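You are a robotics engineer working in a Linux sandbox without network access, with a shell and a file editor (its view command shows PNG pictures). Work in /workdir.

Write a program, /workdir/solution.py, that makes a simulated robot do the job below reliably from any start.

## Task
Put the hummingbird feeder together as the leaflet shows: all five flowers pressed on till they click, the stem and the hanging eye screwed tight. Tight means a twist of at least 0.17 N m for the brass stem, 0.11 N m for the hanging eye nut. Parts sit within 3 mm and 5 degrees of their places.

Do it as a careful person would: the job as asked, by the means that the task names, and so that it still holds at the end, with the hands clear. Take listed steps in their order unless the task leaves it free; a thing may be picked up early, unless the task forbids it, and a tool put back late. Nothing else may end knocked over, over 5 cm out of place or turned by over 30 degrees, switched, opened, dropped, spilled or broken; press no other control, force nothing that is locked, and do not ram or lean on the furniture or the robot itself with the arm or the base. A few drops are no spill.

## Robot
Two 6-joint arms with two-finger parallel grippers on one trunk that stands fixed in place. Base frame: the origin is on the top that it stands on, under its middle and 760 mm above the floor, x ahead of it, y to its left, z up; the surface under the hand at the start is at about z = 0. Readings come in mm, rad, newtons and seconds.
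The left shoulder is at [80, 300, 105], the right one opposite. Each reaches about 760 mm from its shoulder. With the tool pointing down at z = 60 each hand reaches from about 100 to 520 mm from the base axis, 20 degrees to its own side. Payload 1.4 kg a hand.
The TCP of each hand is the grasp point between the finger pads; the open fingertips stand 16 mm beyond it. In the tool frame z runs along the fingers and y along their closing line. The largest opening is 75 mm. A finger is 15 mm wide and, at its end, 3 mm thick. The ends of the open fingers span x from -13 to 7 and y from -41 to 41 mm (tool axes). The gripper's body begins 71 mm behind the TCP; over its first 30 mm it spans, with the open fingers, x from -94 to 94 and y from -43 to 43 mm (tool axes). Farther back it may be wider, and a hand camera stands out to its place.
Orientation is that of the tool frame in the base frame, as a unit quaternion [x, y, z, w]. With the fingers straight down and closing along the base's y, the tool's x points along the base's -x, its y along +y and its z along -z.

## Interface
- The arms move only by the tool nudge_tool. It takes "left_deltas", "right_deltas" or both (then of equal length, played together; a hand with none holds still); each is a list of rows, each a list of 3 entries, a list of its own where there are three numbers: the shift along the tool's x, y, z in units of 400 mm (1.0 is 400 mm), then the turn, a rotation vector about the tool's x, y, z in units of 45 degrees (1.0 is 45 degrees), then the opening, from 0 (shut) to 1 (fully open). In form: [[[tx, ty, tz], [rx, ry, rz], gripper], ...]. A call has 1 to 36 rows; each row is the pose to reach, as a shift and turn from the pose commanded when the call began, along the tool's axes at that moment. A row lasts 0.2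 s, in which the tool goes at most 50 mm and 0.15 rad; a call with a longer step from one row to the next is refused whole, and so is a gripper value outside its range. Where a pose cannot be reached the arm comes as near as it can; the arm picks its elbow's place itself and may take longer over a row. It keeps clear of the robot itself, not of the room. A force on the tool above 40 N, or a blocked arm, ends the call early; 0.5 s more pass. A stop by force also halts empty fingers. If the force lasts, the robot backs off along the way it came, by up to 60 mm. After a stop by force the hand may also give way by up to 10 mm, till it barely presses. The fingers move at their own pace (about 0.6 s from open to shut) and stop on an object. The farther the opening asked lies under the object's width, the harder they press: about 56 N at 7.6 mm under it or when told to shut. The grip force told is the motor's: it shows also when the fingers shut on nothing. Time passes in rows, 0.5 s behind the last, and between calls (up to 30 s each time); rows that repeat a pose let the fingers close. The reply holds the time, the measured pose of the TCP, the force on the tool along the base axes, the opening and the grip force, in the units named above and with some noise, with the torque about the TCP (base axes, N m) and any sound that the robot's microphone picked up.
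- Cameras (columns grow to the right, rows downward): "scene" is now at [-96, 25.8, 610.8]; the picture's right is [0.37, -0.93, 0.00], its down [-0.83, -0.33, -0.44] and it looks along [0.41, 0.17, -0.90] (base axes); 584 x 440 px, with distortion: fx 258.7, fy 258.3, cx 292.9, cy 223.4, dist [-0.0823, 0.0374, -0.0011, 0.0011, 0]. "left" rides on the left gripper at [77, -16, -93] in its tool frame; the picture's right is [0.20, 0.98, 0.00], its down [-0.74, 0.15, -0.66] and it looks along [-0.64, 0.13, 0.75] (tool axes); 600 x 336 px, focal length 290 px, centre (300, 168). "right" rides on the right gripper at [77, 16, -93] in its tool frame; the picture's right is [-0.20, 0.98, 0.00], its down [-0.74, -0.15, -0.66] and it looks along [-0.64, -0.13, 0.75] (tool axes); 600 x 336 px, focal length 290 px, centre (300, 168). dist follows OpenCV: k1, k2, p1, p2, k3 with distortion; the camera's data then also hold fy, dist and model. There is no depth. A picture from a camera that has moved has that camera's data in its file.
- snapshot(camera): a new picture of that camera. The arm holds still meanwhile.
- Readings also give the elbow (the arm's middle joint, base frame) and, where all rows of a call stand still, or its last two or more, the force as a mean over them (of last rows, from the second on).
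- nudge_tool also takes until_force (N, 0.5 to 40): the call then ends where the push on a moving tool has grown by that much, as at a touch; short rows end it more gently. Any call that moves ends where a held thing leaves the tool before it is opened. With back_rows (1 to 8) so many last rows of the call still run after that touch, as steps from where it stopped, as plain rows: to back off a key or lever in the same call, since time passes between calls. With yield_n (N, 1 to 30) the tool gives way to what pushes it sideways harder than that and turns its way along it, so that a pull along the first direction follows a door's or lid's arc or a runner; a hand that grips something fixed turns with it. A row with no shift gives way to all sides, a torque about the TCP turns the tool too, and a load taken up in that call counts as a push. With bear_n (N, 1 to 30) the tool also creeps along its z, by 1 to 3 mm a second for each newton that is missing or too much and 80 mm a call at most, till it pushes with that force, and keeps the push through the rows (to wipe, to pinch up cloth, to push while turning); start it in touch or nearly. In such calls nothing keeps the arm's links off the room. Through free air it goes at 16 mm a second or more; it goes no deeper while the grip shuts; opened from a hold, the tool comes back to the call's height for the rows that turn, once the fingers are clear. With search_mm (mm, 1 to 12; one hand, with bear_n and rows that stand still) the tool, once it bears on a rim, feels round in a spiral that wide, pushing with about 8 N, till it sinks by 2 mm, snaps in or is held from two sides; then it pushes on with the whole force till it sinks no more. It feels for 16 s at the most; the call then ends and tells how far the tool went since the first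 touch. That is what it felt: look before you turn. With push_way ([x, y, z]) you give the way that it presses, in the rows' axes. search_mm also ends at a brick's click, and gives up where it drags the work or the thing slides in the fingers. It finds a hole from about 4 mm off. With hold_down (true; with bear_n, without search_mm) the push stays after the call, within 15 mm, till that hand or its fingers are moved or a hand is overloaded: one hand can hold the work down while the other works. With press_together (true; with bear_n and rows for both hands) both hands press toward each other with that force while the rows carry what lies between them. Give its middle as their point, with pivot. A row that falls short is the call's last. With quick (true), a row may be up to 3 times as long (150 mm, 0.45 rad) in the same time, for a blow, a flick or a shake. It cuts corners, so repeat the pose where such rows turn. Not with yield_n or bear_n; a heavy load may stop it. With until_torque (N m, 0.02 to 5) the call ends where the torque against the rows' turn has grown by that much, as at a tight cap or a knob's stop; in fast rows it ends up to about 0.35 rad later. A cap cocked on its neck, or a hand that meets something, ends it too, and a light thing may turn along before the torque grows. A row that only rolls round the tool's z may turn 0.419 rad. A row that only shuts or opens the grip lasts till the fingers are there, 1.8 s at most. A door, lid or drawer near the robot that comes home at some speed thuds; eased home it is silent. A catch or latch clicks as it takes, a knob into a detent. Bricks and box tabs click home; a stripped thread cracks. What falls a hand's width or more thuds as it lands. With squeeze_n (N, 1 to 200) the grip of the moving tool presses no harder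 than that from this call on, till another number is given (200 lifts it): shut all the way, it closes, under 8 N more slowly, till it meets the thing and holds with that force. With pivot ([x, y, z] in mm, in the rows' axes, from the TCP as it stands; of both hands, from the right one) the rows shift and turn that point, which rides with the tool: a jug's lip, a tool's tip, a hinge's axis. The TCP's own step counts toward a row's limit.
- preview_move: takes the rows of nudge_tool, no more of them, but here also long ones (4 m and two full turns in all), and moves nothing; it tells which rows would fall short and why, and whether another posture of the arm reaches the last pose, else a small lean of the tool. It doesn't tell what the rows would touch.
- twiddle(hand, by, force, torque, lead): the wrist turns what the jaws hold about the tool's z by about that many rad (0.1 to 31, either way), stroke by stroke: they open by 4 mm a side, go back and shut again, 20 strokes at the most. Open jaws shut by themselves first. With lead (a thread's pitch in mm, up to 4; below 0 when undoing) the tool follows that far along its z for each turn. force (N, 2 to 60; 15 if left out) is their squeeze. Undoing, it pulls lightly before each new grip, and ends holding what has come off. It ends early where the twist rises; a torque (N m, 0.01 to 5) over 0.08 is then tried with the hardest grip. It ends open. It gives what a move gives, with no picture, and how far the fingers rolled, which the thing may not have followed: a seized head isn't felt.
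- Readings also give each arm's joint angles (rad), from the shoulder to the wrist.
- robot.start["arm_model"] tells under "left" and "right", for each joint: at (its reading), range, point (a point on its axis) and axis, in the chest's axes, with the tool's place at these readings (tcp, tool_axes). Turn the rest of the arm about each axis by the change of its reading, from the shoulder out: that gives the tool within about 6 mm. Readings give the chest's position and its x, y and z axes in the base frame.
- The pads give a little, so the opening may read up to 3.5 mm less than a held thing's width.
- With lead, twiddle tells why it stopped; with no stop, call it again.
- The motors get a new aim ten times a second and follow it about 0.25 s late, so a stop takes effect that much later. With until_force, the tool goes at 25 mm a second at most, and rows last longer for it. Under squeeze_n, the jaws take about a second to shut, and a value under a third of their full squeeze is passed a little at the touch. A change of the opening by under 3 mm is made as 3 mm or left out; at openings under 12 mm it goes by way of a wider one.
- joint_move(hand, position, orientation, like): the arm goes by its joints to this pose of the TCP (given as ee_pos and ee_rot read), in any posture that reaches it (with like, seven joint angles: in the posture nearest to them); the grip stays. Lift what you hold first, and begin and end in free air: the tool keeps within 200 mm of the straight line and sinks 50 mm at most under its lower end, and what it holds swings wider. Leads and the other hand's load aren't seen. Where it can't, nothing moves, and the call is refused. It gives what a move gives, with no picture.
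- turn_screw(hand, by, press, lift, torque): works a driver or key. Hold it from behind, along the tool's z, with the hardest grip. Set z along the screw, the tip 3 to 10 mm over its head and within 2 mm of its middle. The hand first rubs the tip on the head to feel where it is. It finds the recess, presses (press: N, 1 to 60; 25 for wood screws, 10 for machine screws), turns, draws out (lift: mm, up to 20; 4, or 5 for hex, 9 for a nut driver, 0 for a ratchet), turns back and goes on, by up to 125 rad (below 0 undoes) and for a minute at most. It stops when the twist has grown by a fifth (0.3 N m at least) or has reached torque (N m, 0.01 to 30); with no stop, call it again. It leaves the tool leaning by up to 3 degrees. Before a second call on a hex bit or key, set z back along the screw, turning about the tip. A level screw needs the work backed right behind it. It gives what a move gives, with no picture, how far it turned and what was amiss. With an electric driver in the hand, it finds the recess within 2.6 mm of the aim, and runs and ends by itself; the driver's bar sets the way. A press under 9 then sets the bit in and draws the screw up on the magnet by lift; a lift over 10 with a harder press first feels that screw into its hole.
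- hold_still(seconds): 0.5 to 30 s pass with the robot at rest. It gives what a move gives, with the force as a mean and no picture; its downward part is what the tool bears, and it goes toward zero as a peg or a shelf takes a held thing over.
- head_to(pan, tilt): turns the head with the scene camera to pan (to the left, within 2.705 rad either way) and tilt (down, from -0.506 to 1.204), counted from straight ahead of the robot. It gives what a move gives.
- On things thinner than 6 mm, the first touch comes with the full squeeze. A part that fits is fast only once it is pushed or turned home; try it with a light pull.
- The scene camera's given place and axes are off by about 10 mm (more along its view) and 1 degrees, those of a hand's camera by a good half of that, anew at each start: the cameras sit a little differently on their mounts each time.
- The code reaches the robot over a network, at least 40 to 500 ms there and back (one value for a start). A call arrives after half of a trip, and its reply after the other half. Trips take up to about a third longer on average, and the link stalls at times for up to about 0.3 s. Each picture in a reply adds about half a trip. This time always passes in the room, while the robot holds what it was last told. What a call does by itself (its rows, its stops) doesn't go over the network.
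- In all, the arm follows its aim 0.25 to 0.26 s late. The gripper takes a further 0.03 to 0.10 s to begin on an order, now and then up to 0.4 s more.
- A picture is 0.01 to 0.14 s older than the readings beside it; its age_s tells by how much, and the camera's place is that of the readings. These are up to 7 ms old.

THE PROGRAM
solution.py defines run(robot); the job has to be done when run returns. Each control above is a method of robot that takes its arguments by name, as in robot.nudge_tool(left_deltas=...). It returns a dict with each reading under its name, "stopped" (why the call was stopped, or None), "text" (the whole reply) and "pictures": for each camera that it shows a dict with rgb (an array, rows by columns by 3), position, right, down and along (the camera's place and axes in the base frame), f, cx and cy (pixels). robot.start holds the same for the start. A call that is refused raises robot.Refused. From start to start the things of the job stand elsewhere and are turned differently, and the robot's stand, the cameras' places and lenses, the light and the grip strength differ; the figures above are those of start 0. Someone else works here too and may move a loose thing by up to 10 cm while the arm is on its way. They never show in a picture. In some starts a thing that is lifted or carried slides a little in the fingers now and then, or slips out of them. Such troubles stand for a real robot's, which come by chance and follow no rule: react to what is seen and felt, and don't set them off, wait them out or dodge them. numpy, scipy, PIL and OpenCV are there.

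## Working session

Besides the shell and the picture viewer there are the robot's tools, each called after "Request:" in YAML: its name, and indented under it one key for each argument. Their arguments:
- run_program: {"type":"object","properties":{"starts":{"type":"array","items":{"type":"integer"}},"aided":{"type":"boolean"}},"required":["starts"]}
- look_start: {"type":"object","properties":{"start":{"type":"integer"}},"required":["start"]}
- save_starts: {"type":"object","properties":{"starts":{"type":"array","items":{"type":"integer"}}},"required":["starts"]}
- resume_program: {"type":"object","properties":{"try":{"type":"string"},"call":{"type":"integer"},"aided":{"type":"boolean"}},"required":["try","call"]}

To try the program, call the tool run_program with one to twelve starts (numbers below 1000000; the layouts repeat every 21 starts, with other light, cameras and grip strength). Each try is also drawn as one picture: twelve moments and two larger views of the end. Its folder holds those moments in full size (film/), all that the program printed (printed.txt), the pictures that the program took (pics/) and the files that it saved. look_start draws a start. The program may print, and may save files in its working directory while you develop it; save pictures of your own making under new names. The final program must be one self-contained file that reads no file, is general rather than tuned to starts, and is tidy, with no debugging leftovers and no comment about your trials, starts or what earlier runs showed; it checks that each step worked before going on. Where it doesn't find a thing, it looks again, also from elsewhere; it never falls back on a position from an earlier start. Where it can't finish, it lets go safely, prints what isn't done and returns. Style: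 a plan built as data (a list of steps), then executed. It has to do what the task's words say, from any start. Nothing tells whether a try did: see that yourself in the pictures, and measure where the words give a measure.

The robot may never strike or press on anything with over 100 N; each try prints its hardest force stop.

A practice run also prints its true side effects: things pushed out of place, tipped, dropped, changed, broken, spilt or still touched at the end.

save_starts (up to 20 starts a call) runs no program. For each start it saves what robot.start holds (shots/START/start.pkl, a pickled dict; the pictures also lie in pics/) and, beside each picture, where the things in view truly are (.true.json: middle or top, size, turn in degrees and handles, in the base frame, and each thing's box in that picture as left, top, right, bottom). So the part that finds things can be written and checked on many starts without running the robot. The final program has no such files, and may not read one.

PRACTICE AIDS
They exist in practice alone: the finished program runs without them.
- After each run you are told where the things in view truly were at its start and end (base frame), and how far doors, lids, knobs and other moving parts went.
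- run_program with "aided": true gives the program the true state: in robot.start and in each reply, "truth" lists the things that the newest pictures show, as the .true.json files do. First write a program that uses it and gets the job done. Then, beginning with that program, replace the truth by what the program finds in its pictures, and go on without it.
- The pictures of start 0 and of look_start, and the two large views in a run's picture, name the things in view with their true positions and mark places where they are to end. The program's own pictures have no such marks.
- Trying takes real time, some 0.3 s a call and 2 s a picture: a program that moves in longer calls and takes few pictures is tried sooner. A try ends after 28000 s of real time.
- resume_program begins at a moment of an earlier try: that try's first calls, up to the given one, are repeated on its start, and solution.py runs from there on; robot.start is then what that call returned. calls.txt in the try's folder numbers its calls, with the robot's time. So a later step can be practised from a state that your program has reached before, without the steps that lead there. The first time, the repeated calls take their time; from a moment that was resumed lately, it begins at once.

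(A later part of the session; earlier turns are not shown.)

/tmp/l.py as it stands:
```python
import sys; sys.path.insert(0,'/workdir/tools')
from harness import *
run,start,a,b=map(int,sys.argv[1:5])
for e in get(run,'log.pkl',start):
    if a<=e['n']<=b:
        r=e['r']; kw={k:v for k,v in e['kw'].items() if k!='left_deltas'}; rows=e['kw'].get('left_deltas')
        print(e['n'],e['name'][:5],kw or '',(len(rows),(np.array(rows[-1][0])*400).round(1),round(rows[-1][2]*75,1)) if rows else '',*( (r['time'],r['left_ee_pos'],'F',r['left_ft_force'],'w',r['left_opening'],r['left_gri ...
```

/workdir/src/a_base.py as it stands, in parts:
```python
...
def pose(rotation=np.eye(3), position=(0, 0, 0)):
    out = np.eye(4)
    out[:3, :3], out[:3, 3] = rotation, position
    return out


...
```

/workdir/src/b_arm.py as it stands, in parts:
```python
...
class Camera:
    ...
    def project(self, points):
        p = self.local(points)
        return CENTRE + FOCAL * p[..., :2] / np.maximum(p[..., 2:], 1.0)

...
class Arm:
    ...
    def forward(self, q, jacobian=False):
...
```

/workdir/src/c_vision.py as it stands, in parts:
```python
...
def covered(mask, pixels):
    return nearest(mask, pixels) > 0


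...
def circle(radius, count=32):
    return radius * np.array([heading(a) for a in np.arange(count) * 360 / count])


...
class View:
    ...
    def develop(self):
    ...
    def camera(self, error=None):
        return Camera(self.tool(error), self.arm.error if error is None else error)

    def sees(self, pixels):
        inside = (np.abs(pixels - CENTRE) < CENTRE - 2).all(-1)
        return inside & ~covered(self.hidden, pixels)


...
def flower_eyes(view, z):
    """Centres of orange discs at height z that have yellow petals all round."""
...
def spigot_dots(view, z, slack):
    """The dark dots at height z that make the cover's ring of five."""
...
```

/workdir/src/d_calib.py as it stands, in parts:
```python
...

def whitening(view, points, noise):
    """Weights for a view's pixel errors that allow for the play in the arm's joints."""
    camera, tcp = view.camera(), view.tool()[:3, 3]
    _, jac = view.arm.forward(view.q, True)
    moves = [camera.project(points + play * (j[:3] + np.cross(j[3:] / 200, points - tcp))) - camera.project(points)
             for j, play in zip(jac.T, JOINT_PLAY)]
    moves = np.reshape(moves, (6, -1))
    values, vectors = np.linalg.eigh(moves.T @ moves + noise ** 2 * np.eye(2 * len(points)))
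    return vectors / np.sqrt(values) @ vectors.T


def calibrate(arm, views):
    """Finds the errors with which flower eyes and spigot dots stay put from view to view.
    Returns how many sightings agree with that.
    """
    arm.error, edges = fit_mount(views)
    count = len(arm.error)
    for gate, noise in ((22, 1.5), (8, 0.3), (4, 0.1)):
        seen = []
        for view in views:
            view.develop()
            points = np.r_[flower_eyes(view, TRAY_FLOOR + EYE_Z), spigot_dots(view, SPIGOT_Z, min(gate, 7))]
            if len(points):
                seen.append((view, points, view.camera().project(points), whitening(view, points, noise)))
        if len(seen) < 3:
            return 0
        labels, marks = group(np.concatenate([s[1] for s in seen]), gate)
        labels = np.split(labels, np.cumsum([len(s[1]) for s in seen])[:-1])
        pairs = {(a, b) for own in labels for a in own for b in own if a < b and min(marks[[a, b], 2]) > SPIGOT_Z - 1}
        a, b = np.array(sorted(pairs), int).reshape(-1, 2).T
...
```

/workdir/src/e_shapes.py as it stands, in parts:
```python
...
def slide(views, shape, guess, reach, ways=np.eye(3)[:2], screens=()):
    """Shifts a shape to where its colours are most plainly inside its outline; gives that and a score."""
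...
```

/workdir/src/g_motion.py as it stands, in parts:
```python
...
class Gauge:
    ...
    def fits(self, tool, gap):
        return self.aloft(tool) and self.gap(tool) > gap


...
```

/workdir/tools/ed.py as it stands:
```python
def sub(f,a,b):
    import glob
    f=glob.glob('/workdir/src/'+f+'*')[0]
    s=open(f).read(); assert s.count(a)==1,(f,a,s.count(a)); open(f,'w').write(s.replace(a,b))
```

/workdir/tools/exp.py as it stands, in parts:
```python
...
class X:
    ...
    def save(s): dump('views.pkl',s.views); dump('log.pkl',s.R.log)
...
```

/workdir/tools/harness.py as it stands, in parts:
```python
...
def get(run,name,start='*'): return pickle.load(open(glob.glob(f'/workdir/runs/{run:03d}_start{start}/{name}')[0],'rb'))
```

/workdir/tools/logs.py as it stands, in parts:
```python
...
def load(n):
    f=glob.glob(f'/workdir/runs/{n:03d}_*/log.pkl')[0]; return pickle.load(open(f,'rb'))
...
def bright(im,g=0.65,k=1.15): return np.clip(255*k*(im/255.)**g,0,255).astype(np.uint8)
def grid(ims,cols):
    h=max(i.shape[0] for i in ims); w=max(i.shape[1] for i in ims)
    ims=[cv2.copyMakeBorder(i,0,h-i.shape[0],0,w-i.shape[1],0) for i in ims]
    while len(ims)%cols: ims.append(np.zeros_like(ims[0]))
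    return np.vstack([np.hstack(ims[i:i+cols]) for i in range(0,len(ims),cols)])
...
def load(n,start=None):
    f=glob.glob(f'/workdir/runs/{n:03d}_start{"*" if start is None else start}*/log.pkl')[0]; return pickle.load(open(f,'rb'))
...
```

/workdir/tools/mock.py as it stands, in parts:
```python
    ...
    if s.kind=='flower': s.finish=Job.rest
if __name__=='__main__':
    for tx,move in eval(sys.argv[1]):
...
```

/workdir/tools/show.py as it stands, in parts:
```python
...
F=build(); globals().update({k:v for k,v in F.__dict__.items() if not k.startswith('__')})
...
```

View /workdir/view/b.png

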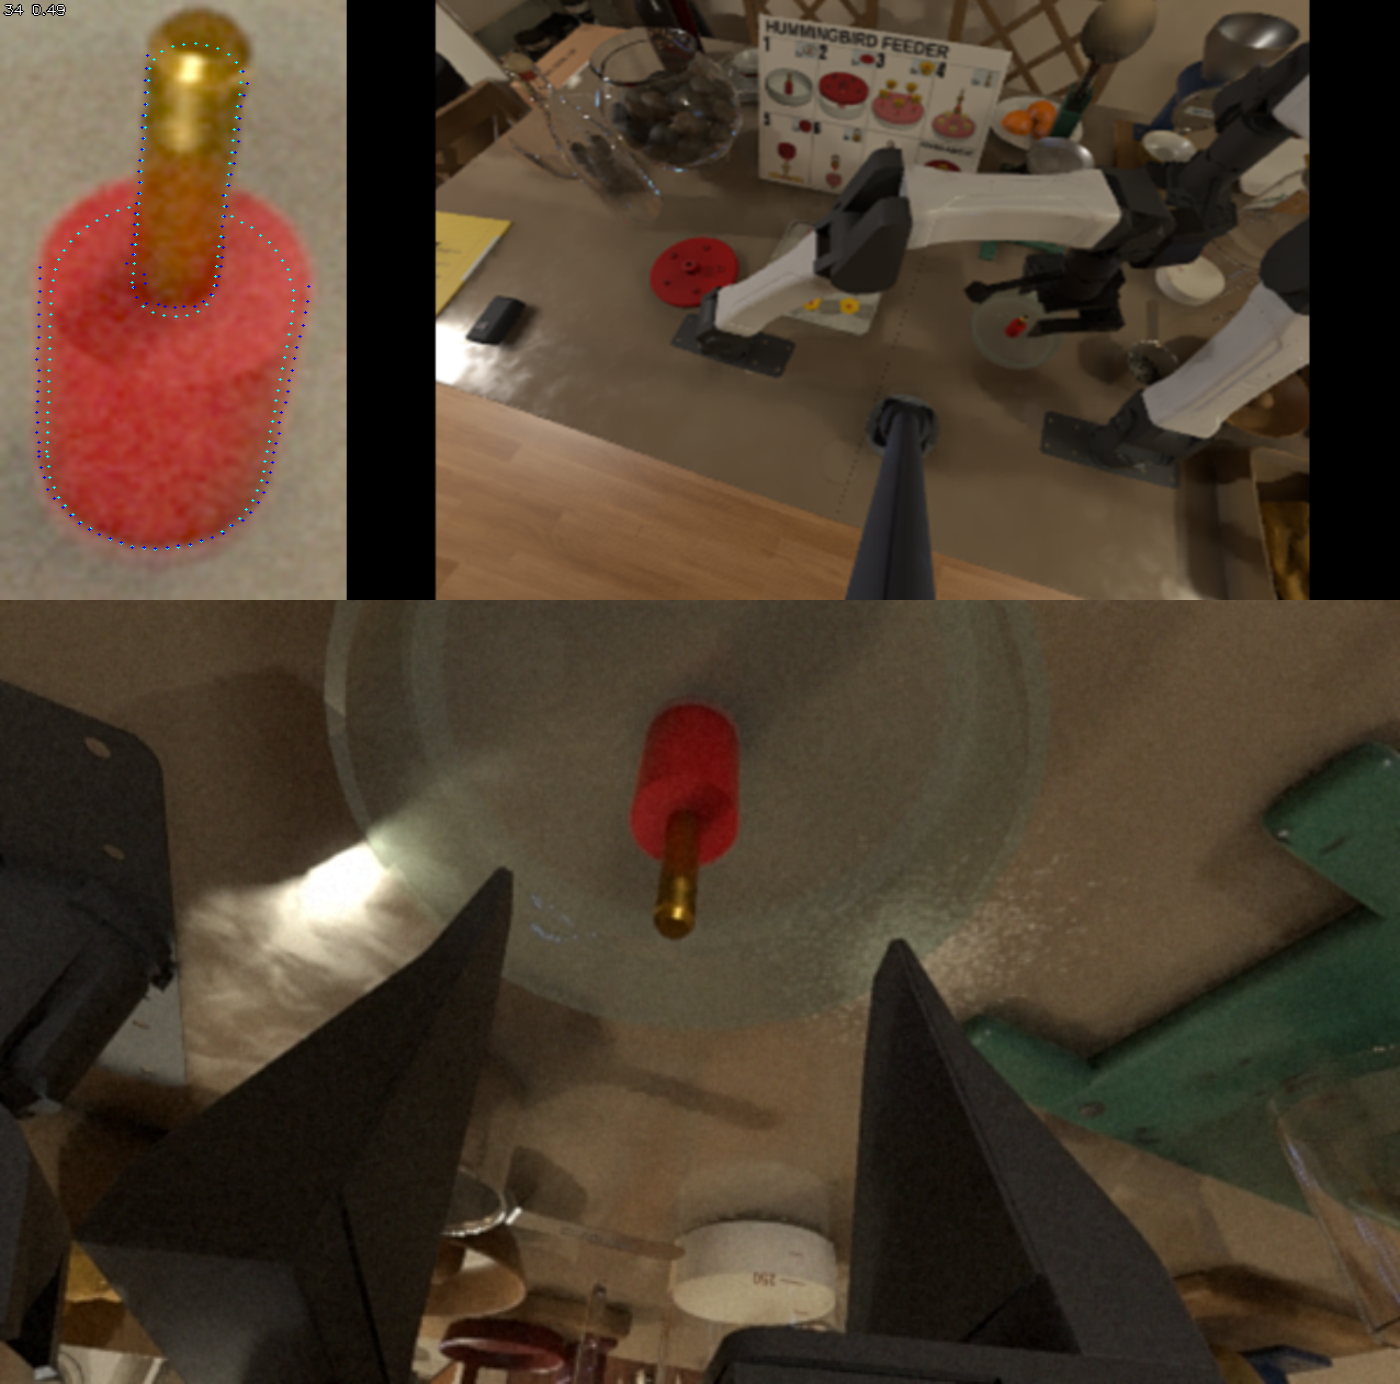

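```bash
cd /workdir; python3 - <<'E'
import sys; sys.path.insert(0,'/workdir/tools')
from show import *
V=get(43,'views.pkl',63)
for v in V:
    print(v.n,v.read[:3,3].round(0),[(t['name'].split()[-1][:5],[int(a) for a in t['centre']]) for t in (v.truth or []) if 'port' in t['name'] or 'cover' in t['name'] or 'basin' in t['name']])
E
grep -h calibrated runs/04[0-3]*/dev.txt runs/03[5-9]*/dev.txt
```

```text
4 [231. 320. 149.] [('basin', [217, -129, 35]), ('cover', [175, 430, 15]), ('port', [168, 262, 13]), ('port', [168, 201, 13]), ('port', [180, 139, 13]), ('port', [228, 262, 13]), ('port', [228, 201, 13])]
6 [291. 430. 149.] [('basin', [217, -129, 35]), ('cover', [175, 430, 15]), ('port', [168, 262, 13]), ('port', [168, 201, 13]), ('port', [180, 139, 13]), ('port', [228, 262, 13]), ('port', [228, 201, 13])]
9 [258. 377. 158.] [('basin', [217, -129, 35]), ('cover', [175, 430, 15]), ('port', [168, 262, 13]), ('port', [168, 201, 13]), ('port', [180, 139, 13]), ('port', [228, 262, 13]), ('port', [228, 201, 13])]
11 [261. 410. 150.] [('basin', [217, -129, 35]), ('cover', [175, 430, 15]), ('port', [168, 262, 13]), ('port', [168, 201, 13]), ('port', [180, 139, 13]), ('port', [228, 262, 13]), ('port', [228, 201, 13])]
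13 [288. 368. 160.] [('basin', [217, -129, 35]), ('cover', [175, 430, 15]), ('port', [168, 262, 13]), ('port', [168, 201, 13]), ('port', [180, 139, 13]), ('port', [228, 262, 13]), ('port', [228, 201, 13])]
15 [341. 220. 149.] [('basin', [217, -129, 35]), ('cover', [175, 430, 15]), ('port', [168, 262, 13]), ('port', [168, 201, 13]), ('port', [180, 139, 13]), ('port', [228, 262, 13]), ('port', [228, 201, 13])]
17 [272. 120. 150.] [('basin', [217, -129, 35]), ('cover', [175, 430, 15]), ('port', [168, 262, 13]), ('port', [168, 201, 13]), ('port', [180, 139, 13]), ('port', [228, 262, 13]), ('port', [228, 201, 13])]
19 [270. -49. 162.] [('basin', [217, -129, 35]), ('cover', [175, 430, 15]), ('port', [168, 262, 13]), ('port', [168, 201, 13]), ('port', [180, 139, 13]), ('port', [228, 262, 13]), ('port', [228, 201, 13])]
22 [192. -99. 164.] [('basin', [217, -129, 35]), ('cover', [175, 430, 15]), ('port', [168, 262, 13]), ('port', [168, 201, 13]), ('port', [180, 139, 13]), ('port', [228, 262, 13]), ('port', [228, 201, 13])]
24 [231.  30. 150.] [('basin', [217, -129, 35]), ('cover', [175, 430, 15]), ('port', [168, 262, 13]), ('port', [168, 201, 13]), ('port', [180, 139, 13]), ('port', [228, 262, 13]), ('port', [228, 201, 13])]
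26 [231. 180. 151.] [('basin', [217, -129, 35]), ('cover', [175, 430, 15]), ('port', [168, 262, 13]), ('port', [168, 201, 13]), ('port', [180, 139, 13]), ('port', [228, 262, 13]), ('port', [228, 201, 13])]
28 [311. 160. 149.] [('basin', [217, -129, 35]), ('cover', [175, 430, 15]), ('port', [168, 262, 13]), ('port', [168, 201, 13]), ('port', [180, 139, 13]), ('port', [228, 262, 13]), ('port', [228, 201, 13])]
30 [252. -39. 151.] [('basin', [217, -129, 35]), ('cover', [175, 430, 15]), ('port', [168, 262, 13]), ('port', [168, 201, 13]), ('port', [180, 139, 13]), ('port', [228, 262, 13]), ('port', [228, 201, 13])]
32 [252. -60. 152.] [('basin', [217, -129, 35]), ('cover', [175, 430, 15]), ('port', [168, 262, 13]), ('port', [168, 201, 13]), ('port', [180, 139, 13]), ('port', [228, 262, 13]), ('port', [228, 201, 13])]
34 [ 207. -155.   90.] [('basin', [217, -129, 35]), ('cover', [175, 430, 15]), ('port', [168, 262, 13]), ('port', [168, 201, 13]), ('port', [180, 139, 13]), ('port', [228, 262, 13]), ('port', [228, 201, 13])]
[32] calibrated 37 [ 1.21  0.42 -0.11  0.29 -1.57  1.69  2.81 -4.6  -7.5   0.04  0.43  0.02 -0.15 -1.25]
[32] calibrated 24 [ 0.77  0.63  2.8  -0.21  0.36 -0.74  6.77 -0.69 -5.96 -0.38  0.06  0.17 -0.06 -1.14]
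[32] calibrated 39 [  0.82  -1.     2.65   0.33   0.63  -4.57  -0.65   3.37 -15.34  -0.83   0.1   -0.12  -0.07  -1.22]
[32] calibrated 36 [ 1.11  0.25  0.08  0.32 -1.48 -0.18 -1.15 -1.84 -2.01 -0.04  0.28  0.71 -0.15 -1.26]
[32] calibrated 23 [ 0.   -0.1   5.77 -0.36  2.39 -5.02  0.77  1.63 -2.47  0.3  -0.61 -0.25 -0.68 -0.83]
[32] calibrated 40 [ 1.    0.16  1.3   0.29  0.12 -1.38  7.33  2.67  5.13 -0.23  0.13  0.07 -0.13 -1.15]
[32] calibrated 34 [ 0.59  0.07 -0.58  1.81  0.73  0.73 -1.14 -4.15 -0.38 -0.23 -0.35 -1.25 -0.09 -0.67]
[32] calibrated 35 [ 0.52  0.24  0.69  1.92  0.7   0.01  3.72 -3.39  0.9   0.41 -0.36 -0.05 -0.12 -0.66]
[32] calibrated 24 [ 0.9   0.49  2.9  -0.15  0.56 -0.15  1.16  0.31 -3.66 -0.25  0.02  0.27 -0.1  -1.13]
[32] calibrated 34 [ 0.88  0.25 -2.86  1.36 -0.38  1.75 -0.45 -0.85  5.33 -0.19 -0.67 -0.05 -0.2  -1.11]
[32] calibrated 42 [ 0.85  0.12  1.39  0.33  0.19 -1.04  4.13 -2.06 -1.58  0.44 -0.31  0.03 -0.13 -1.1 ]
```

```bash
cd /workdir; grep -H calibrated runs/*_start0/dev.txt runs/*_start21/dev.txt runs/*_start42/dev.txt 2>/dev/null | cut -c1-200; cat > /tmp/cal.py <<'E'
import sys; sys.path.insert(0,'/workdir/tools')
from show import *
run,start=int(sys.argv[1]),int(sys.argv[2])
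V=[v for v in get(run,'views.pkl',start) if 'tour' in v.tag][:14]
arm=V[0].arm
for v in V: v.arm=arm
arm.error=USUAL_ERROR
for v in V: v.develop()
_solve=F.solve; last={}
def solve2(res,x,scale,rounds=10):
    x,r=_solve(res,x,scale,rounds); last['x'],last['r']=x,r
    if scale==4.0: print(' err',x[:14],'cost %.1f'%(16*np.log1p((r/4)**2).sum()),'n',len(r), 'marks',len(x[14:])//2)
    return x,r
F.solve=solve2
print(calibrate(arm,V))
print(last['x'][14:].reshape(-1,2).round(1).tolist())
for v in V:
    v.develop()
    print(v.n,'eyes',flower_eyes(v,TRAY_FLOOR+EYE_Z)[:,:2].round(1).tolist(),'dots',spigot_dots(v,SPIGOT_Z,4)[:,:2].round(1).tolist())
print(last['r'].round(1)[:80])
save('a.png',grid([bright(v.rgb)[::-1,::-1][::1,::1] for v in V],3))
E
python3 /tmp/cal.py 43 63
```

```text
 err [-0.19  0.51  4.23 -0.85 -0.3  -4.84  1.23  1.66 -2.48  0.33 -0.79 -0.2  -0.18 -1.28] cost 282.8 n 1007 marks 25
 err [-0.78 -0.57  6.14 -0.56  1.93 -9.12  1.18  1.58 -2.5   0.27 -0.78 -0.21 -0.45 -1.03] cost 265.8 n 1012 marks 28
 err [ 0.   -0.1   5.77 -0.36  2.39 -5.02  0.77  1.63 -2.47  0.3  -0.61 -0.25 -0.68 -0.83] cost 347.2 n 1005 marks 27
23
[[205.9, 261.3], [206.8, 199.2], [111.5, 401.3], [168.6, 382.8], [203.8, 431.4], [111.6, 461.4], [207.3, 263.7], [147.4, 263.0], [147.8, 202.1], [168.5, 479.8], [146.7, 198.2], [146.0, 259.8], [537.8, 159.9], [535.8, 205.8], [480.5, 171.7], [299.2, 149.7], [483.6, 62.3], [488.8, 74.2], [491.5, 32.8], [520.3, 141.9], [313.6, 148.5], [158.6, 135.8], [511.4, 178.6], [490.4, 147.9], [477.1, 121.9], [455.9, 29.6], [515.1, 38.6]]
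4 eyes [[206.9, 261.0], [207.8, 198.6]] dots []
6 eyes [] dots [[111.4, 401.6], [168.4, 382.7], [203.8, 431.3]]
9 eyes [] dots [[112.1, 460.0], [112.1, 400.0], [169.1, 381.8]]
11 eyes [[147.2, 263.6], [207.1, 264.1], [147.6, 202.9]] dots [[111.5, 401.9], [168.5, 383.2], [203.9, 431.8], [168.5, 480.5], [111.7, 462.1]]
13 eyes [] dots [[113.9, 459.3], [113.9, 399.6], [170.4, 381.9]]
15 eyes [[206.0, 199.5], [146.0, 198.6], [145.3, 259.9], [205.3, 261.0]] dots []
17 eyes [[204.8, 200.6], [144.0, 199.5], [534.2, 161.7], [297.4, 151.1], [477.6, 173.4], [532.3, 207.5]] dots []
19 eyes [[483.6, 62.3]] dots []
22 eyes [] dots []
24 eyes [[488.8, 74.2], [491.5, 32.8], [520.3, 141.9], [313.6, 148.5]] dots []
26 eyes [[208.6, 199.8], [160.4, 136.4], [515.9, 179.2], [494.5, 148.3]] dots []
28 eyes [[145.5, 260.0], [205.8, 198.7], [205.4, 260.9], [145.7, 198.1]] dots []
30 eyes [] dots []
32 eyes [] dots []
[-1.3 -0.4  0.2 -1.1  0.1  1.8  0.2 -1.8 -0.1 -0.2 -0.2 -0.2 -0.6  1.9  0.9  0.5 -0.1 -0.2  0.1 -0.2  0.2 -0.4  0.4  0.7  0.5 -0.7  1.3  0.3  0.4  0.2 -0.7 -0.5  0.2  1.6  0.   3.7  1.8 -1.3 -1.4
 -2.   0.9 -2.4 -1.   1.5 -0.6  3.7 -0.4 -1.5 -3.9  3.3 -0.8 -0.4 -0.8 -0.3 -0.7 -0.4 -0.5 -0.2 -0.   0.   0.  -0.   0.  -0.  -0.   0.   0.   0.  -1.1 -0.4 -1.  -0.3 -0.7 -0.4 -0.7 -0.4  0.   2.6
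  0.  -1.6]
```

View /workdir/view/a.png

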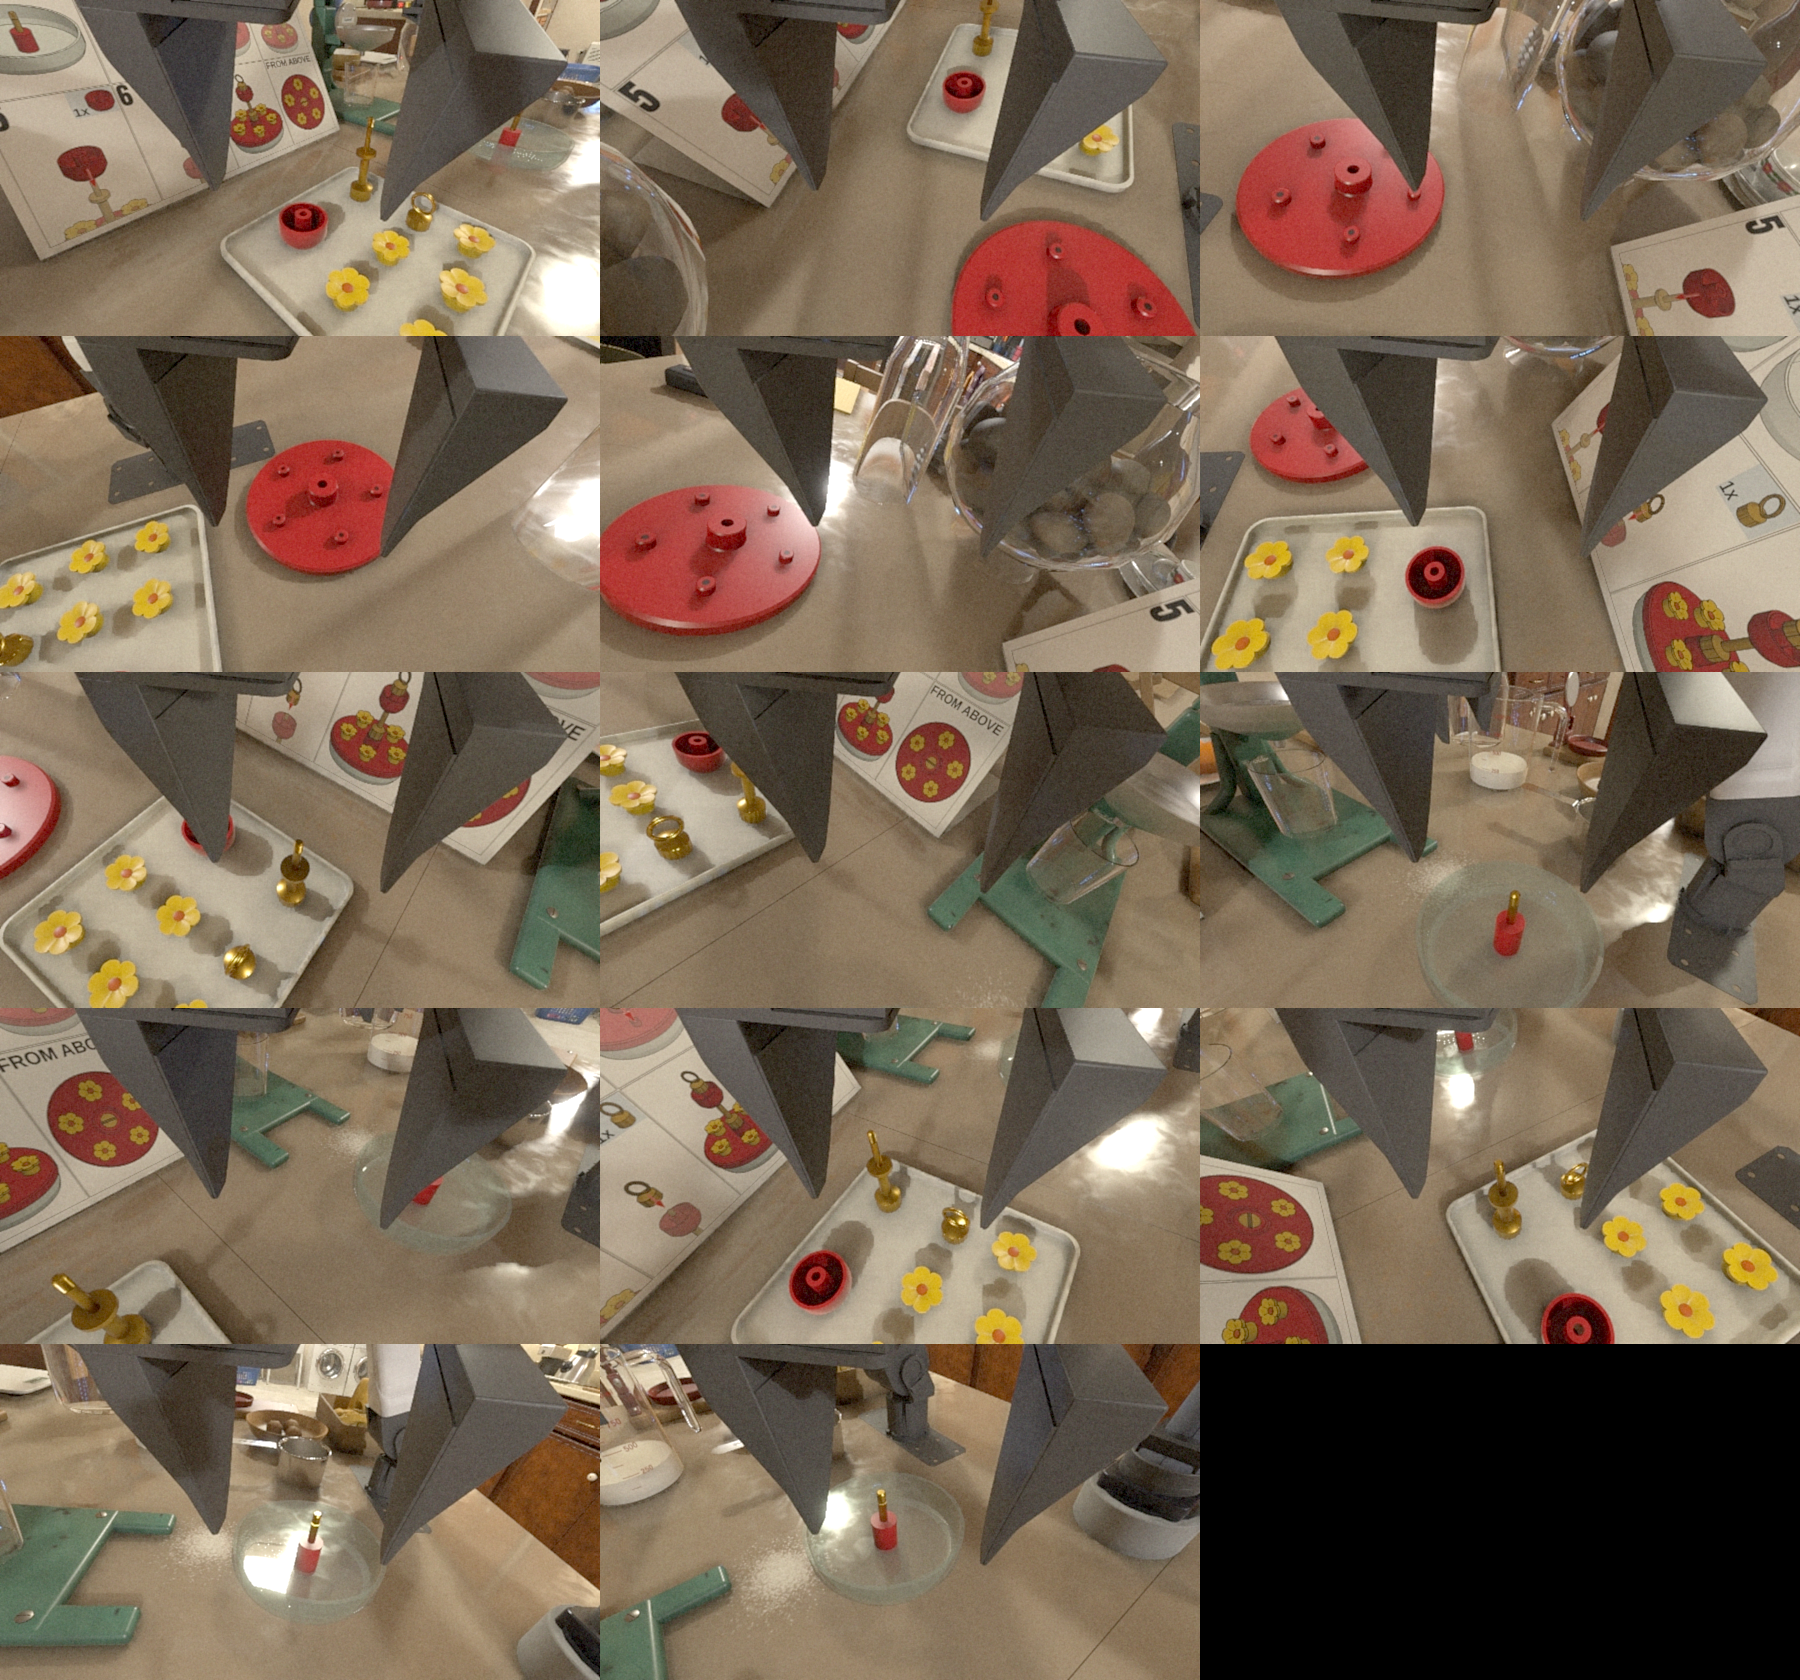

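```bash
cd /workdir; ls runs/*/views.pkl | tr '\n' ' '; cat > /tmp/eyes.py <<'E'
import sys,glob; sys.path.insert(0,'/workdir/tools')
from show import *
for f in sorted(glob.glob('/workdir/runs/0[34]*/views.pkl')):
    try: V=[v for v in pickle.load(open(f,'rb')) if 'tour' in v.tag and v.n<40][:14]
    except Exception as e: print(f,e); continue
    if len(V)<12 or V[0].n>6: continue
    arm=V[0].arm
    for v in V: v.arm=arm
    if len(arm.error)<14: continue
    real=[];false=[]
    fl=np.array([t['centre'][:2] for t in (V[0].truth or []) if 'port' in t['name']])
    for v in V:
        v.develop()
        for e in flower_eyes(v,TRAY_FLOOR+EYE_Z):
            px=v.camera().project(e+circle(26,24)); s=v.sees(px)
            red=(covered(v.mask['red'],px)&s).sum()/max(s.sum(),1); yel=(covered(v.mask['yellow'],px)&s).sum()/max(s.sum(),1)
            (real if len(fl) and np.linalg.norm(fl-e[:2],axis=1).min()<28 else false).append((int(e[0]),int(e[1]),round(red,2),round(yel,2)))
    print(f.split('/')[-2],'real',len(real),'max red %.2f yel %.2f'%tuple(np.max([r[2:] for r in real]+[(0,0)],0)),'false',[tuple(map(float,x)) for x in false][:14] if len(fl) else len(false))
E
python3 /tmp/eyes.py | sed 's/\.0,/,/g' | cut -c1-330
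```

```text
runs/012_start10/views.pkl runs/012_start11/views.pkl runs/012_start12/views.pkl runs/012_start7/views.pkl runs/013_start7/views.pkl runs/014_start7/views.pkl runs/015_start7/views.pkl runs/016_start7/views.pkl runs/017_start7/views.pkl runs/018_start7/views.pkl runs/019_start7/views.pkl runs/020_start7/views.pkl runs/021_start7/views.pkl runs/022_start7/views.pkl runs/023_start7/views.pkl runs/024_start7/views.pkl runs/025_start7/views.pkl runs/026_start7/views.pkl runs/027_start1/views.pkl runs/027_start2/views.pkl runs/027_start4/views.pkl runs/028_start0/views.pkl runs/028_start14/views.pkl runs/028_start16/views.pkl runs/028_start17/views.pkl runs/028_start19/views.pkl runs/028_start9/views.pkl runs/029_start7/views.pkl runs/030_start2/views.pkl runs/030_start7/views.pkl runs/033_start2/views.pkl runs/034_start9/views.pkl runs/035_start15/views.pkl runs/036_start15/views.pkl runs/037_start10/views.pkl runs/038_start32/views.pkl runs/038_start37/views.pkl runs/038_start40/views.pkl runs/042_start23/views.pkl runs/042_start53/views.pkl runs/042_start61/views.pkl runs/043_start44/views.pkl runs/043_start63/views.pkl runs/043_start82/views.pkl 033_start2 real 18 max red 0.00 yel 0.04 false [(595, 179, 0.17, 0.33), (562, 190, 0.42, 0.17), (560, 73, 0.71, 0.0), (561, 34, 0.75, 0.0)]
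034_start9 real 16 max red 0.00 yel 0.20 false []
035_start15 real 21 max red 0.00 yel 0.21 false []
037_start10 real 22 max red 0.00 yel 0.13 false [(588, 194, 0.53, 0.05)]
038_start32 real 15 max red 0.00 yel 0.00 false [(514, 71, 0.67, 0.0), (451, 82, 0.75, 0.0), (523, 91, 0.67, 0.04), (483, 146, 0.53, 0.0), (523, 17, 0.67, 0.08), (517, 170, 0.12, 0.21), (479, 189, 0.5, 0.17)]
038_start37 real 18 max red 0.00 yel 0.17 false [(607, 184, 0.12, 0.33), (580, 75, 0.75, 0.0)]
038_start40 real 21 max red 0.00 yel 0.11 false [(543, 175, 0.12, 0.38), (576, 145, 0.15, 0.4), (551, 128, 0.56, 0.0), (540, 169, 0.46, 0.17)]
042_start23 real 20 max red 0.00 yel 0.10 false [(596, 182, 0.12, 0.33), (562, 70, 0.79, 0.0)]
042_start53 real 15 max red 0.00 yel 0.00 false [(470, 144, 0.5, 0.12), (515, 69, 0.71, 0.0), (450, 80, 0.75, 0.0), (450, 41, 0.71, 0.0), (522, 88, 0.71, 0.0), (522, 14, 0.71, 0.0), (515, 166, 0.17, 0.25), (477, 185, 0.5, 0.12), (515, 121, 0.17, 0.21)]
042_start61 real 19 max red 0.00 yel 0.08 false [(572, 146, 0.2, 0.4), (519, 64, 0.75, 0.0), (549, 127, 0.62, 0.08)]
043_start44 real 20 max red 0.00 yel 0.08 false [(596, 182, 0.13, 0.35), (563, 191, 0.5, 0.12), (560, 69, 0.75, 0.0)]
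043_start63 real 17 max red 0.00 yel 0.00 false [(534, 161, 0.18, 0.24), (297, 151, 0, 0.17), (477, 173, 0.79, 0.08), (532, 207, 0.17, 0.25), (483, 62, 0.83, 0.0), (488, 74, 0.79, 0.0), (491, 32, 0.84, 0.0), (520, 141, 0.56, 0.06), (313, 148, 0, 0.21), (515, 179, 0.58, 0.12), (494, 148, 0.88, 0.0)]
043_start82 real 20 max red 0.00 yel 0.08 false [(544, 172, 0.17, 0.17), (576, 143, 0.08, 0.21), (538, 126, 0.7, 0.1), (572, 187, 0.17, 0.21), (521, 45, 0.79, 0.0), (550, 128, 0.53, 0.0), (539, 168, 0.54, 0.12)]
```

```bash
cd /workdir; cat tools/ed.py; python3 - <<'E'
import sys; sys.path.insert(0,'/workdir/tools')
from ed import *
sub('d','''def whitening(''','''def landmarks(view, slack):
    """The flower eyes and spigot dots in a view, without the flowers on red that the leaflet shows."""
    eyes = flower_eyes(view, TRAY_FLOOR + EYE_Z)
    on_red = covered(view.mask["red"], view.camera().project(eyes[:, None] + circle(26, 24))).any(1)
    return np.r_[eyes[~on_red], spigot_dots(view, SPIGOT_Z, slack)]


def whitening(''')
sub('d','''points = np.r_[flower_eyes(view, TRAY_FLOOR + EYE_Z), spigot_dots(view, SPIGOT_Z, min(gate, 7))]''','points = landmarks(view, min(gate, 7))')
E
python3 /tmp/cal.py 43 63 | head -6
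cat > /tmp/cal2.py <<'E'
import sys,glob; sys.path.insert(0,'/workdir/tools')
from show import *
for f in sorted(glob.glob('/workdir/runs/0[234]*/views.pkl')):
    try: A=pickle.load(open(f,'rb')); V=[v for v in A if 'tour' in v.tag and v.n<40][:14]
    except Exception as e: print(f,e); continue
    if len(V)<12 or V[0].n>6: continue
    arm=V[0].arm
    for v in A: v.arm=arm
    old=np.r_[V[-1].arm.error,0,0][:14]; arm.error=USUAL_ERROR
    if int(f.split('/')[-2][:3])<42:
        for v in A: v.read=pose(arm.forward(v.q)[:3,:3],v.read[:3,3])
    for v in V: v.develop()
    n=calibrate(arm,V)
    # height of the basin as seen in the first close view
    s=''
    for v in A[len(V):len(V)+1]:
        for ft in v.fits:
            if ft['name']=='basin':
                v.develop(); t,_=slide([v],SHAPES['basin'],ft['pose'],14); r=fit(v,SHAPES['basin'],t,[8,8,8,0,0,0]); r=fit(v,SHAPES['basin'],r.pose,[8,8,8,0,0,0]); s='basin %s s%.2f'%(r.pose[:3,3].round(1),r.support)
    print(f.split('/')[-2].ljust(12),n,arm.error[[0,1,2,3,4,5,12,13]],s,flush=True)
E
timeout 550 python3 /tmp/cal2.py
```

```text
def sub(f,a,b):
    import glob
    f=glob.glob('/workdir/src/'+f+'*')[0]
    s=open(f).read(); assert s.count(a)==1,(f,a,s.count(a)); open(f,'w').write(s.replace(a,b))
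 err [ 0.45  0.67  3.88 -0.74 -0.29 -2.93  1.22  1.67 -2.48  0.33 -0.79 -0.2  -0.17 -1.25] cost 264.3 n 989 marks 18
 err [-0.58 -0.8   6.27 -0.64  2.13 -9.43  1.16  1.65 -2.5   0.31 -0.76 -0.21 -0.39 -0.95] cost 253.4 n 992 marks 19
 err [ 0.1  -0.07  5.72 -0.33  2.45 -4.89  0.79  1.63 -2.47  0.3  -0.62 -0.25 -0.63 -0.91] cost 346.2 n 987 marks 18
24
[[206.0, 261.4], [207.0, 199.3], [111.5, 401.3], [168.6, 382.8], [203.8, 431.4], [111.5, 461.3], [207.4, 263.7], [147.5, 263.0], [147.9, 202.1], [168.5, 479.8], [146.9, 198.4], [146.1, 260.0], [299.3, 150.0], [313.5, 148.7], [158.8, 136.0], [477.1, 122.2], [455.6, 30.2], [514.9, 39.1]]
4 eyes [[206.9, 261.2], [207.8, 198.8]] dots []
/workdir/runs/027_start1/views.pkl 'Arm' object has no attribute 'tag'
/workdir/runs/027_start2/views.pkl 'Arm' object has no attribute 'tag'
/workdir/runs/027_start4/views.pkl 'Arm' object has no attribute 'tag'
/workdir/runs/028_start0/views.pkl 'Arm' object has no attribute 'tag'
/workdir/runs/028_start14/views.pkl 'Arm' object has no attribute 'tag'
/workdir/runs/028_start16/views.pkl 'Arm' object has no attribute 'tag'
/workdir/runs/028_start17/views.pkl 'Arm' object has no attribute 'tag'
/workdir/runs/028_start19/views.pkl 'Arm' object has no attribute 'tag'
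/workdir/runs/028_start9/views.pkl 'Arm' object has no attribute 'tag'
033_start2   34 [ 1.02  0.54 -0.13  0.27 -1.65  1.83 -0.12 -1.25] basin [ 335.1 -113.4    0.8] s0.94
034_start9   32 [ 1.6  -0.62 -0.59  1.08 -2.62 -0.26 -0.12 -1.23] basin [ 245.4 -130.4    0. ] s0.00
035_start15  34 [ 0.64  0.08 -0.57  1.84  0.79  1.2  -0.1  -0.64] basin [ 298.  -129.2    1.2] s0.95
037_start10  35 [ 0.49  0.3   0.64  1.94  0.76  0.05 -0.1  -0.69] basin [ 272.6 -144.8   -0.7] s0.95
038_start32  24 [ 1.01  0.44  2.91 -0.14  0.56 -0.06 -0.11 -1.14] basin [ 170.5 -135.9   -0.7] s1.00
038_start37  34 [ 0.96  0.17 -2.77  1.38 -0.4   1.74 -0.19 -1.11] basin [ 339.7 -128.     0.2] s0.95
038_start40  42 [ 0.87 -0.01  1.53  0.3   0.25 -1.67 -0.14 -1.15] basin [287.  -97.    0.9] s0.95
042_start23  37 [ 1.21  0.42 -0.11  0.29 -1.57  1.69 -0.15 -1.25] basin [ 335.8 -113.4    0.6] s0.95
042_start53  24 [ 0.77  0.63  2.8  -0.21  0.36 -0.73 -0.06 -1.13] basin [ 169.6 -137.2    0.6] s1.00
042_start61  39 [ 0.82 -1.    2.65  0.33  0.63 -4.57 -0.07 -1.22] basin [288.8 -98.5   0.7] s1.00
043_start44  36 [ 1.11  0.25  0.08  0.32 -1.48 -0.18 -0.15 -1.26] basin [ 335.1 -114.1    1.5] s0.95
043_start63  24 [ 0.1  -0.07  5.72 -0.33  2.45 -4.89 -0.63 -0.91] basin [ 191.2 -134.3   11.5] s0.87
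043_start82  40 [ 1.    0.16  1.3   0.29  0.12 -1.38 -0.13 -1.15] basin [287.7 -97.2  -0.2] s0.97
```

```bash
cd /workdir; python3 /tmp/l.py 43 63 1 27 120 | grep -v snaps; cat > /tmp/cal3.py <<'E'
import sys; sys.path.insert(0,'/workdir/tools')
from show import *
run,start=int(sys.argv[1]),int(sys.argv[2])
A=get(run,'views.pkl',start); V=[v for v in A if 'tour' in v.tag][:14]
arm=V[0].arm
for v in A: v.arm=arm
def basin():
    v=A[14]; v.develop(); t,_=slide([v],SHAPES['basin'],v.fits[0]['pose'],14); r=fit(v,SHAPES['basin'],t,[8,8,8,0,0,0]); r=fit(v,SHAPES['basin'],r.pose,[8,8,8,0,0,0]); return 'basin %s s%.2f'%(r.pose[:3,3].round(1),r.support)
for drop in [None]+list(range(12)):
    W=[v for i,v in enumerate(V) if i!=drop]
    arm.error=USUAL_ERROR
    for v in V: v.develop()
    print(drop is not None and V[drop].n,calibrate(arm,W),arm.error[[0,1,2,3,4,5,12,13]],basin(),flush=True)
E
python3 /tmp/cal3.py 43 63
```

```text
1 nudge  (2, array([0, 0, 0]), 75.0) 1.0 [397.2, 294.8, 103.1] F [-0.1, 0.2, 0.0] w 75.0 0.0 
2 nudge  (6, array([ -0. ,  -0.6, -35.6]), 75.0) 2.8 [406.4, 294.5, 137.7] F [-5.7, -0.4, -3.0] w 75.0 0.1 
3 nudge  (30, array([167.1,  25.3,  -6.9]), 75.0) 9.4 [231.2, 319.5, 149.2] F [0.2, 0.0, -1.1] w 75.0 0.0 
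5 nudge  (26, array([ 61.5, 109.1,  -3.8]), 75.0) 15.4 [291.1, 430.1, 148.9] F [0.3, 0.7, -0.2] w 75.0 0.0 
7 nudge  (36, array([-43.5, -41.1, -21.5]), 75.0) 23.5 [254.5, 378.1, 156.0] F [2.7, 0.9, 2.5] w 75.0 0.0 
8 nudge  (18, array([-1.7, -4.3, -2. ]), 75.0) 27.7 [258.2, 377.2, 158.5] F [-0.5, -0.8, -1.1] w 75.0 0.0 
10 nudge  (34, array([-30.7,   7.3,  11.2]), 75.0) 35.3 [261.4, 410.4, 150.0] F [-1.7, -1.1, -2.2] w 75.0 0.2 
12 nudge  (29, array([45.4, 22.4, -3.6]), 75.0) 41.9 [287.5, 368.2, 159.6] F [0.4, 0.3, -2.3] w 75.0 0.1 
14 nudge  (24, array([143.2, -63.7, -20.4]), 75.0) 47.5 [341.4, 219.9, 149.3] F [-0.5, 0.2, -1.6] w 75.0 0.0 
16 nudge  (26, array([117.6,  32.5,   3.7]), 75.0) 53.5 [272.0, 119.8, 150.2] F [-0.6, -0.1, -1.9] w 75.0 0.1 
18 nudge  (24, array([  59.9, -157.1,   22.6]), 75.0) 59.1 [270.3, -49.2, 161.8] F [-0.2, 0.0, -0.1] w 75.0 0.0 
20 nudge  (36, array([93.9, -7.1, -6.6]), 75.0) 67.1 [191.6, -99.2, 163.5] F [-0.3, 2.9, -1.6] w 75.0 0.0 
21 nudge  (2, array([ 0.1,  1. , -0.7]), 75.0) 68.1 [192.1, -99.1, 163.5] F [-0.9, 3.5, -3.3] w 75.0 0.1 
23 nudge  (23, array([105. ,  81.8, -27.8]), 75.0) 73.5 [231.4, 29.8, 150.5] F [-0.8, 0.6, -1.5] w 75.0 0.0 
25 nudge  (23, array([128.6,  74.6, -24.1]), 75.0) 78.9 [230.6, 180.5, 150.6] F [-0.1, -0.4, -0.4] w 75.0 0.1 
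27 nudge  (28, array([-46.4,  67.7,  13. ]), 75.0) 85.3 [311.3, 160.1, 148.7] F [-0.2, -1.1, 0.7] w 75.0 0.0 
False 24 [ 0.1  -0.07  5.72 -0.33  2.45 -4.89 -0.63 -0.91] basin [ 191.2 -134.3   11.5] s0.87
4 21 [-0.25  0.16  5.05 -0.74  2.16 -2.03 -1.01 -0.2 ] basin [ 190.8 -137.8   17.4] s0.84
6 21 [ 0.07 -0.09  5.79 -0.37  2.42 -4.95 -0.62 -0.94] basin [ 191.  -134.2   11.9] s0.87
9 24 [ 0.05  0.08  5.89 -0.35  2.13 -4.84 -0.64 -1.05] basin [ 191.  -132.9   11.8] s0.88
11 20 [-0.09 -0.52  6.07 -0.62  2.22 -6.27 -0.52 -0.8 ] basin [ 190.5 -134.9   12.5] s0.87
13 21 [-0.3  -0.33  6.16 -0.42  2.81 -6.7  -0.73 -0.81] basin [ 190.4 -134.    14.6] s0.87
15 19 [-0.67 -0.42  5.59 -0.65  0.82 -4.28 -1.44  0.53] basin [ 192.5 -137.9   21.6] s0.71
17 23 [-0.17  0.3   5.53 -0.27  2.52 -3.93 -0.66 -0.9 ] basin [ 191.3 -134.1   13.1] s0.86
19 24 [ 0.1  -0.07  5.72 -0.33  2.43 -4.89 -0.63 -0.91] basin [ 191.2 -134.3   11.5] s0.87
22 23 [ 0.11 -0.07  5.72 -0.33  2.46 -4.89 -0.62 -0.91] basin [ 191.2 -134.4   11.5] s0.87
24 24 [ 0.09 -0.07  5.73 -0.33  2.44 -4.89 -0.63 -0.9 ] basin [ 191.2 -134.4   11.6] s0.87
26 23 [ 0.02 -0.13  5.86 -0.23  2.39 -5.26 -0.75 -0.91] basin [ 191.5 -134.    13. ] s0.86
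28 25 [ 0.56  0.29  5.71 -1.04  0.95 -3.81 -0.05 -0.74] basin [ 189.2 -132.     3.1] s0.97
```

```bash
cd /workdir; cat > /tmp/cal4.py <<'E'
import sys,glob; sys.path.insert(0,'/workdir/tools')
from show import *
def load(run,start):
    A=get(run,'views.pkl',start)
    if not isinstance(A[0],View): A=A[1]
    arm=A[0].arm
    for v in A:
        v.arm=arm
        if run<42: v.read=pose(arm.forward(v.q)[:3,:3],v.read[:3,3])
    V=[v for v in A if 'tour' in v.tag and v.n<45][:14]
    arm.error=USUAL_ERROR
    for v in V: v.develop()
    return arm,V,A
def basin(A,V):
    for v in A[len(V):len(V)+2]:
        for ft in getattr(v,'fits',[]):
            if ft['name']=='basin':
                v.develop(); t,_=slide([v],SHAPES['basin'],pose(position=ft['pose'][:3,3]*[1,1,0]),20); r=fit(v,SHAPES['basin'],t,[8,8,8,0,0,0]); r=fit(v,SHAPES['basin'],r.pose,[8,8,8,0,0,0]); return 'basin %s s%.2f'%(r.pose[:3,3].round(1),r.support)
    return ''
if __name__=='__main__':
  for run,start in [(27,1),(27,2),(27,4),(28,0),(28,14),(28,16),(28,17),(28,19),(28,9)]:
    A=get(run,'views.pkl',start)
    try:
        arm,V,A=load(run,start); print(run,start,len(V),calibrate(arm,V),arm.error[[0,1,2,3,4,5,12,13]],basin(A,V),flush=True)
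    except Exception as e: print(run,start,type(A),[type(a) for a in A][:3],repr(e))
E
python3 /tmp/cal4.py
```

```text
27 1 <class 'list'> [<class 'feeder.View'>, <class 'feeder.View'>, <class 'feeder.View'>] AttributeError("'int' object has no attribute 'max'")
27 2 <class 'list'> [<class 'feeder.View'>, <class 'feeder.View'>, <class 'feeder.View'>] AttributeError("'int' object has no attribute 'max'")
27 4 <class 'list'> [<class 'feeder.View'>, <class 'feeder.View'>, <class 'feeder.View'>] AttributeError("'int' object has no attribute 'max'")
28 0 <class 'list'> [<class 'feeder.View'>, <class 'feeder.View'>, <class 'feeder.View'>] AttributeError("'int' object has no attribute 'max'")
28 14 <class 'list'> [<class 'feeder.View'>, <class 'feeder.View'>, <class 'feeder.View'>] AttributeError("'int' object has no attribute 'max'")
28 16 <class 'list'> [<class 'feeder.View'>, <class 'feeder.View'>, <class 'feeder.View'>] AttributeError("'int' object has no attribute 'max'")
28 17 <class 'list'> [<class 'feeder.View'>, <class 'feeder.View'>, <class 'feeder.View'>] AttributeError("'int' object has no attribute 'max'")
28 19 <class 'list'> [<class 'feeder.View'>, <class 'feeder.View'>, <class 'feeder.View'>] AttributeError("'int' object has no attribute 'max'")
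28 9 <class 'list'> [<class 'feeder.View'>, <class 'feeder.View'>, <class 'feeder.View'>] AttributeError("'int' object has no attribute 'max'")
```

```bash
cd /workdir; python3 - <<'E'
import sys; sys.path.insert(0,'/workdir/tools')
from show import *
A=get(28,'views.pkl',0)
print(len(A),[type(a).__name__ for a in A][-4:], [(v.n,v.tag) for v in A if isinstance(v,View)][:20], A[0].__dict__.keys())
A=get(43,'views.pkl',63); print(A[0].truth[:3])
E
```

```text
3 ['Arm', 'list', 'dict'] [] dict_keys(['robot', 'reply', 'rest', 'limits', 'points', 'axes', 'home', 'error', 'opening', 'clicks', 'command', 'lead', 'push', 'aim'])
[{'name': 'feeder basin', 'centre': [217.0, -129.0, 35.0], 'size': [148.0, 148.0, 69.0], 'yaw': 30.0, 'tilt': 0, 'foot_top_z': [0.0, 69.0]}, {'name': 'feeder cover', 'centre': [175.0, 430.0, 15.0], 'size': [158.0, 158.0, 30.0], 'yaw': -91.0, 'tilt': 0, 'foot_top_z': [0.0, 30.0]}, {'name': 'ant moat cup', 'centre': [300.0, 237.0, 18.0], 'size': [46.0, 44.0, 28.0], 'yaw': -90.0, 'tilt': 0, 'foot_top_z': [4.0, 32.0]}]
```

```bash
cd /workdir; sed -i "s/V=\[v for v in A if 'tour' in v.tag and v.n<45\]\[:14\]/V=[v for v in A if ('tour' in v.tag or run<30) and v.n<36][:14]/" /tmp/cal4.py; python3 - <<'E'
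import sys; sys.path.insert(0,'/workdir/tools')
from show import *
A=get(28,'views.pkl',0)[1]; print([(v.n,v.tag) for v in A][:20])
E
python3 /tmp/cal4.py
```

```text
[(3, 's'), (5, 's'), (8, 's'), (10, 's'), (12, 's'), (14, 's'), (16, 's'), (18, 's'), (20, 's'), (22, 's'), (24, 's'), (26, 's'), (28, 's'), (30, 's'), (33, 'h'), (35, 'h'), (37, 'h'), (39, 'h'), (41, 'h')]
27 1 14 37 [ 0.61  0.17  2.61 -0.06 -1.95 -0.89 -0.18 -0.65] 
27 2 14 33 [ 1.19  0.46 -0.16  0.3  -1.56  1.97 -0.11 -1.27] 
27 4 14 35 [ 1.05  0.32 -3.38 -1.26 -0.67  3.39  0.07 -1.11] 
28 0 14 27 [ 0.7   0.46  5.4  -0.91  1.31 -2.82 -0.01 -1.  ] 
28 14 14 39 [ 1.03  0.17  0.84 -0.68  3.17  0.8  -0.04 -1.13] 
28 16 14 40 [ 0.48  0.11 -2.48  1.4  -0.3   1.17 -0.14 -0.97] 
28 17 14 34 [ 1.04  0.15  2.21 -0.07 -0.83 -1.75  0.19 -1.23] 
28 19 14 41 [ 0.93 -0.21  1.71  0.34  0.26 -1.61 -0.19 -1.07] 
28 9 14 33 [ 1.38 -0.31 -0.76  1.21 -2.42  0.67 -0.18 -1.19] 
```

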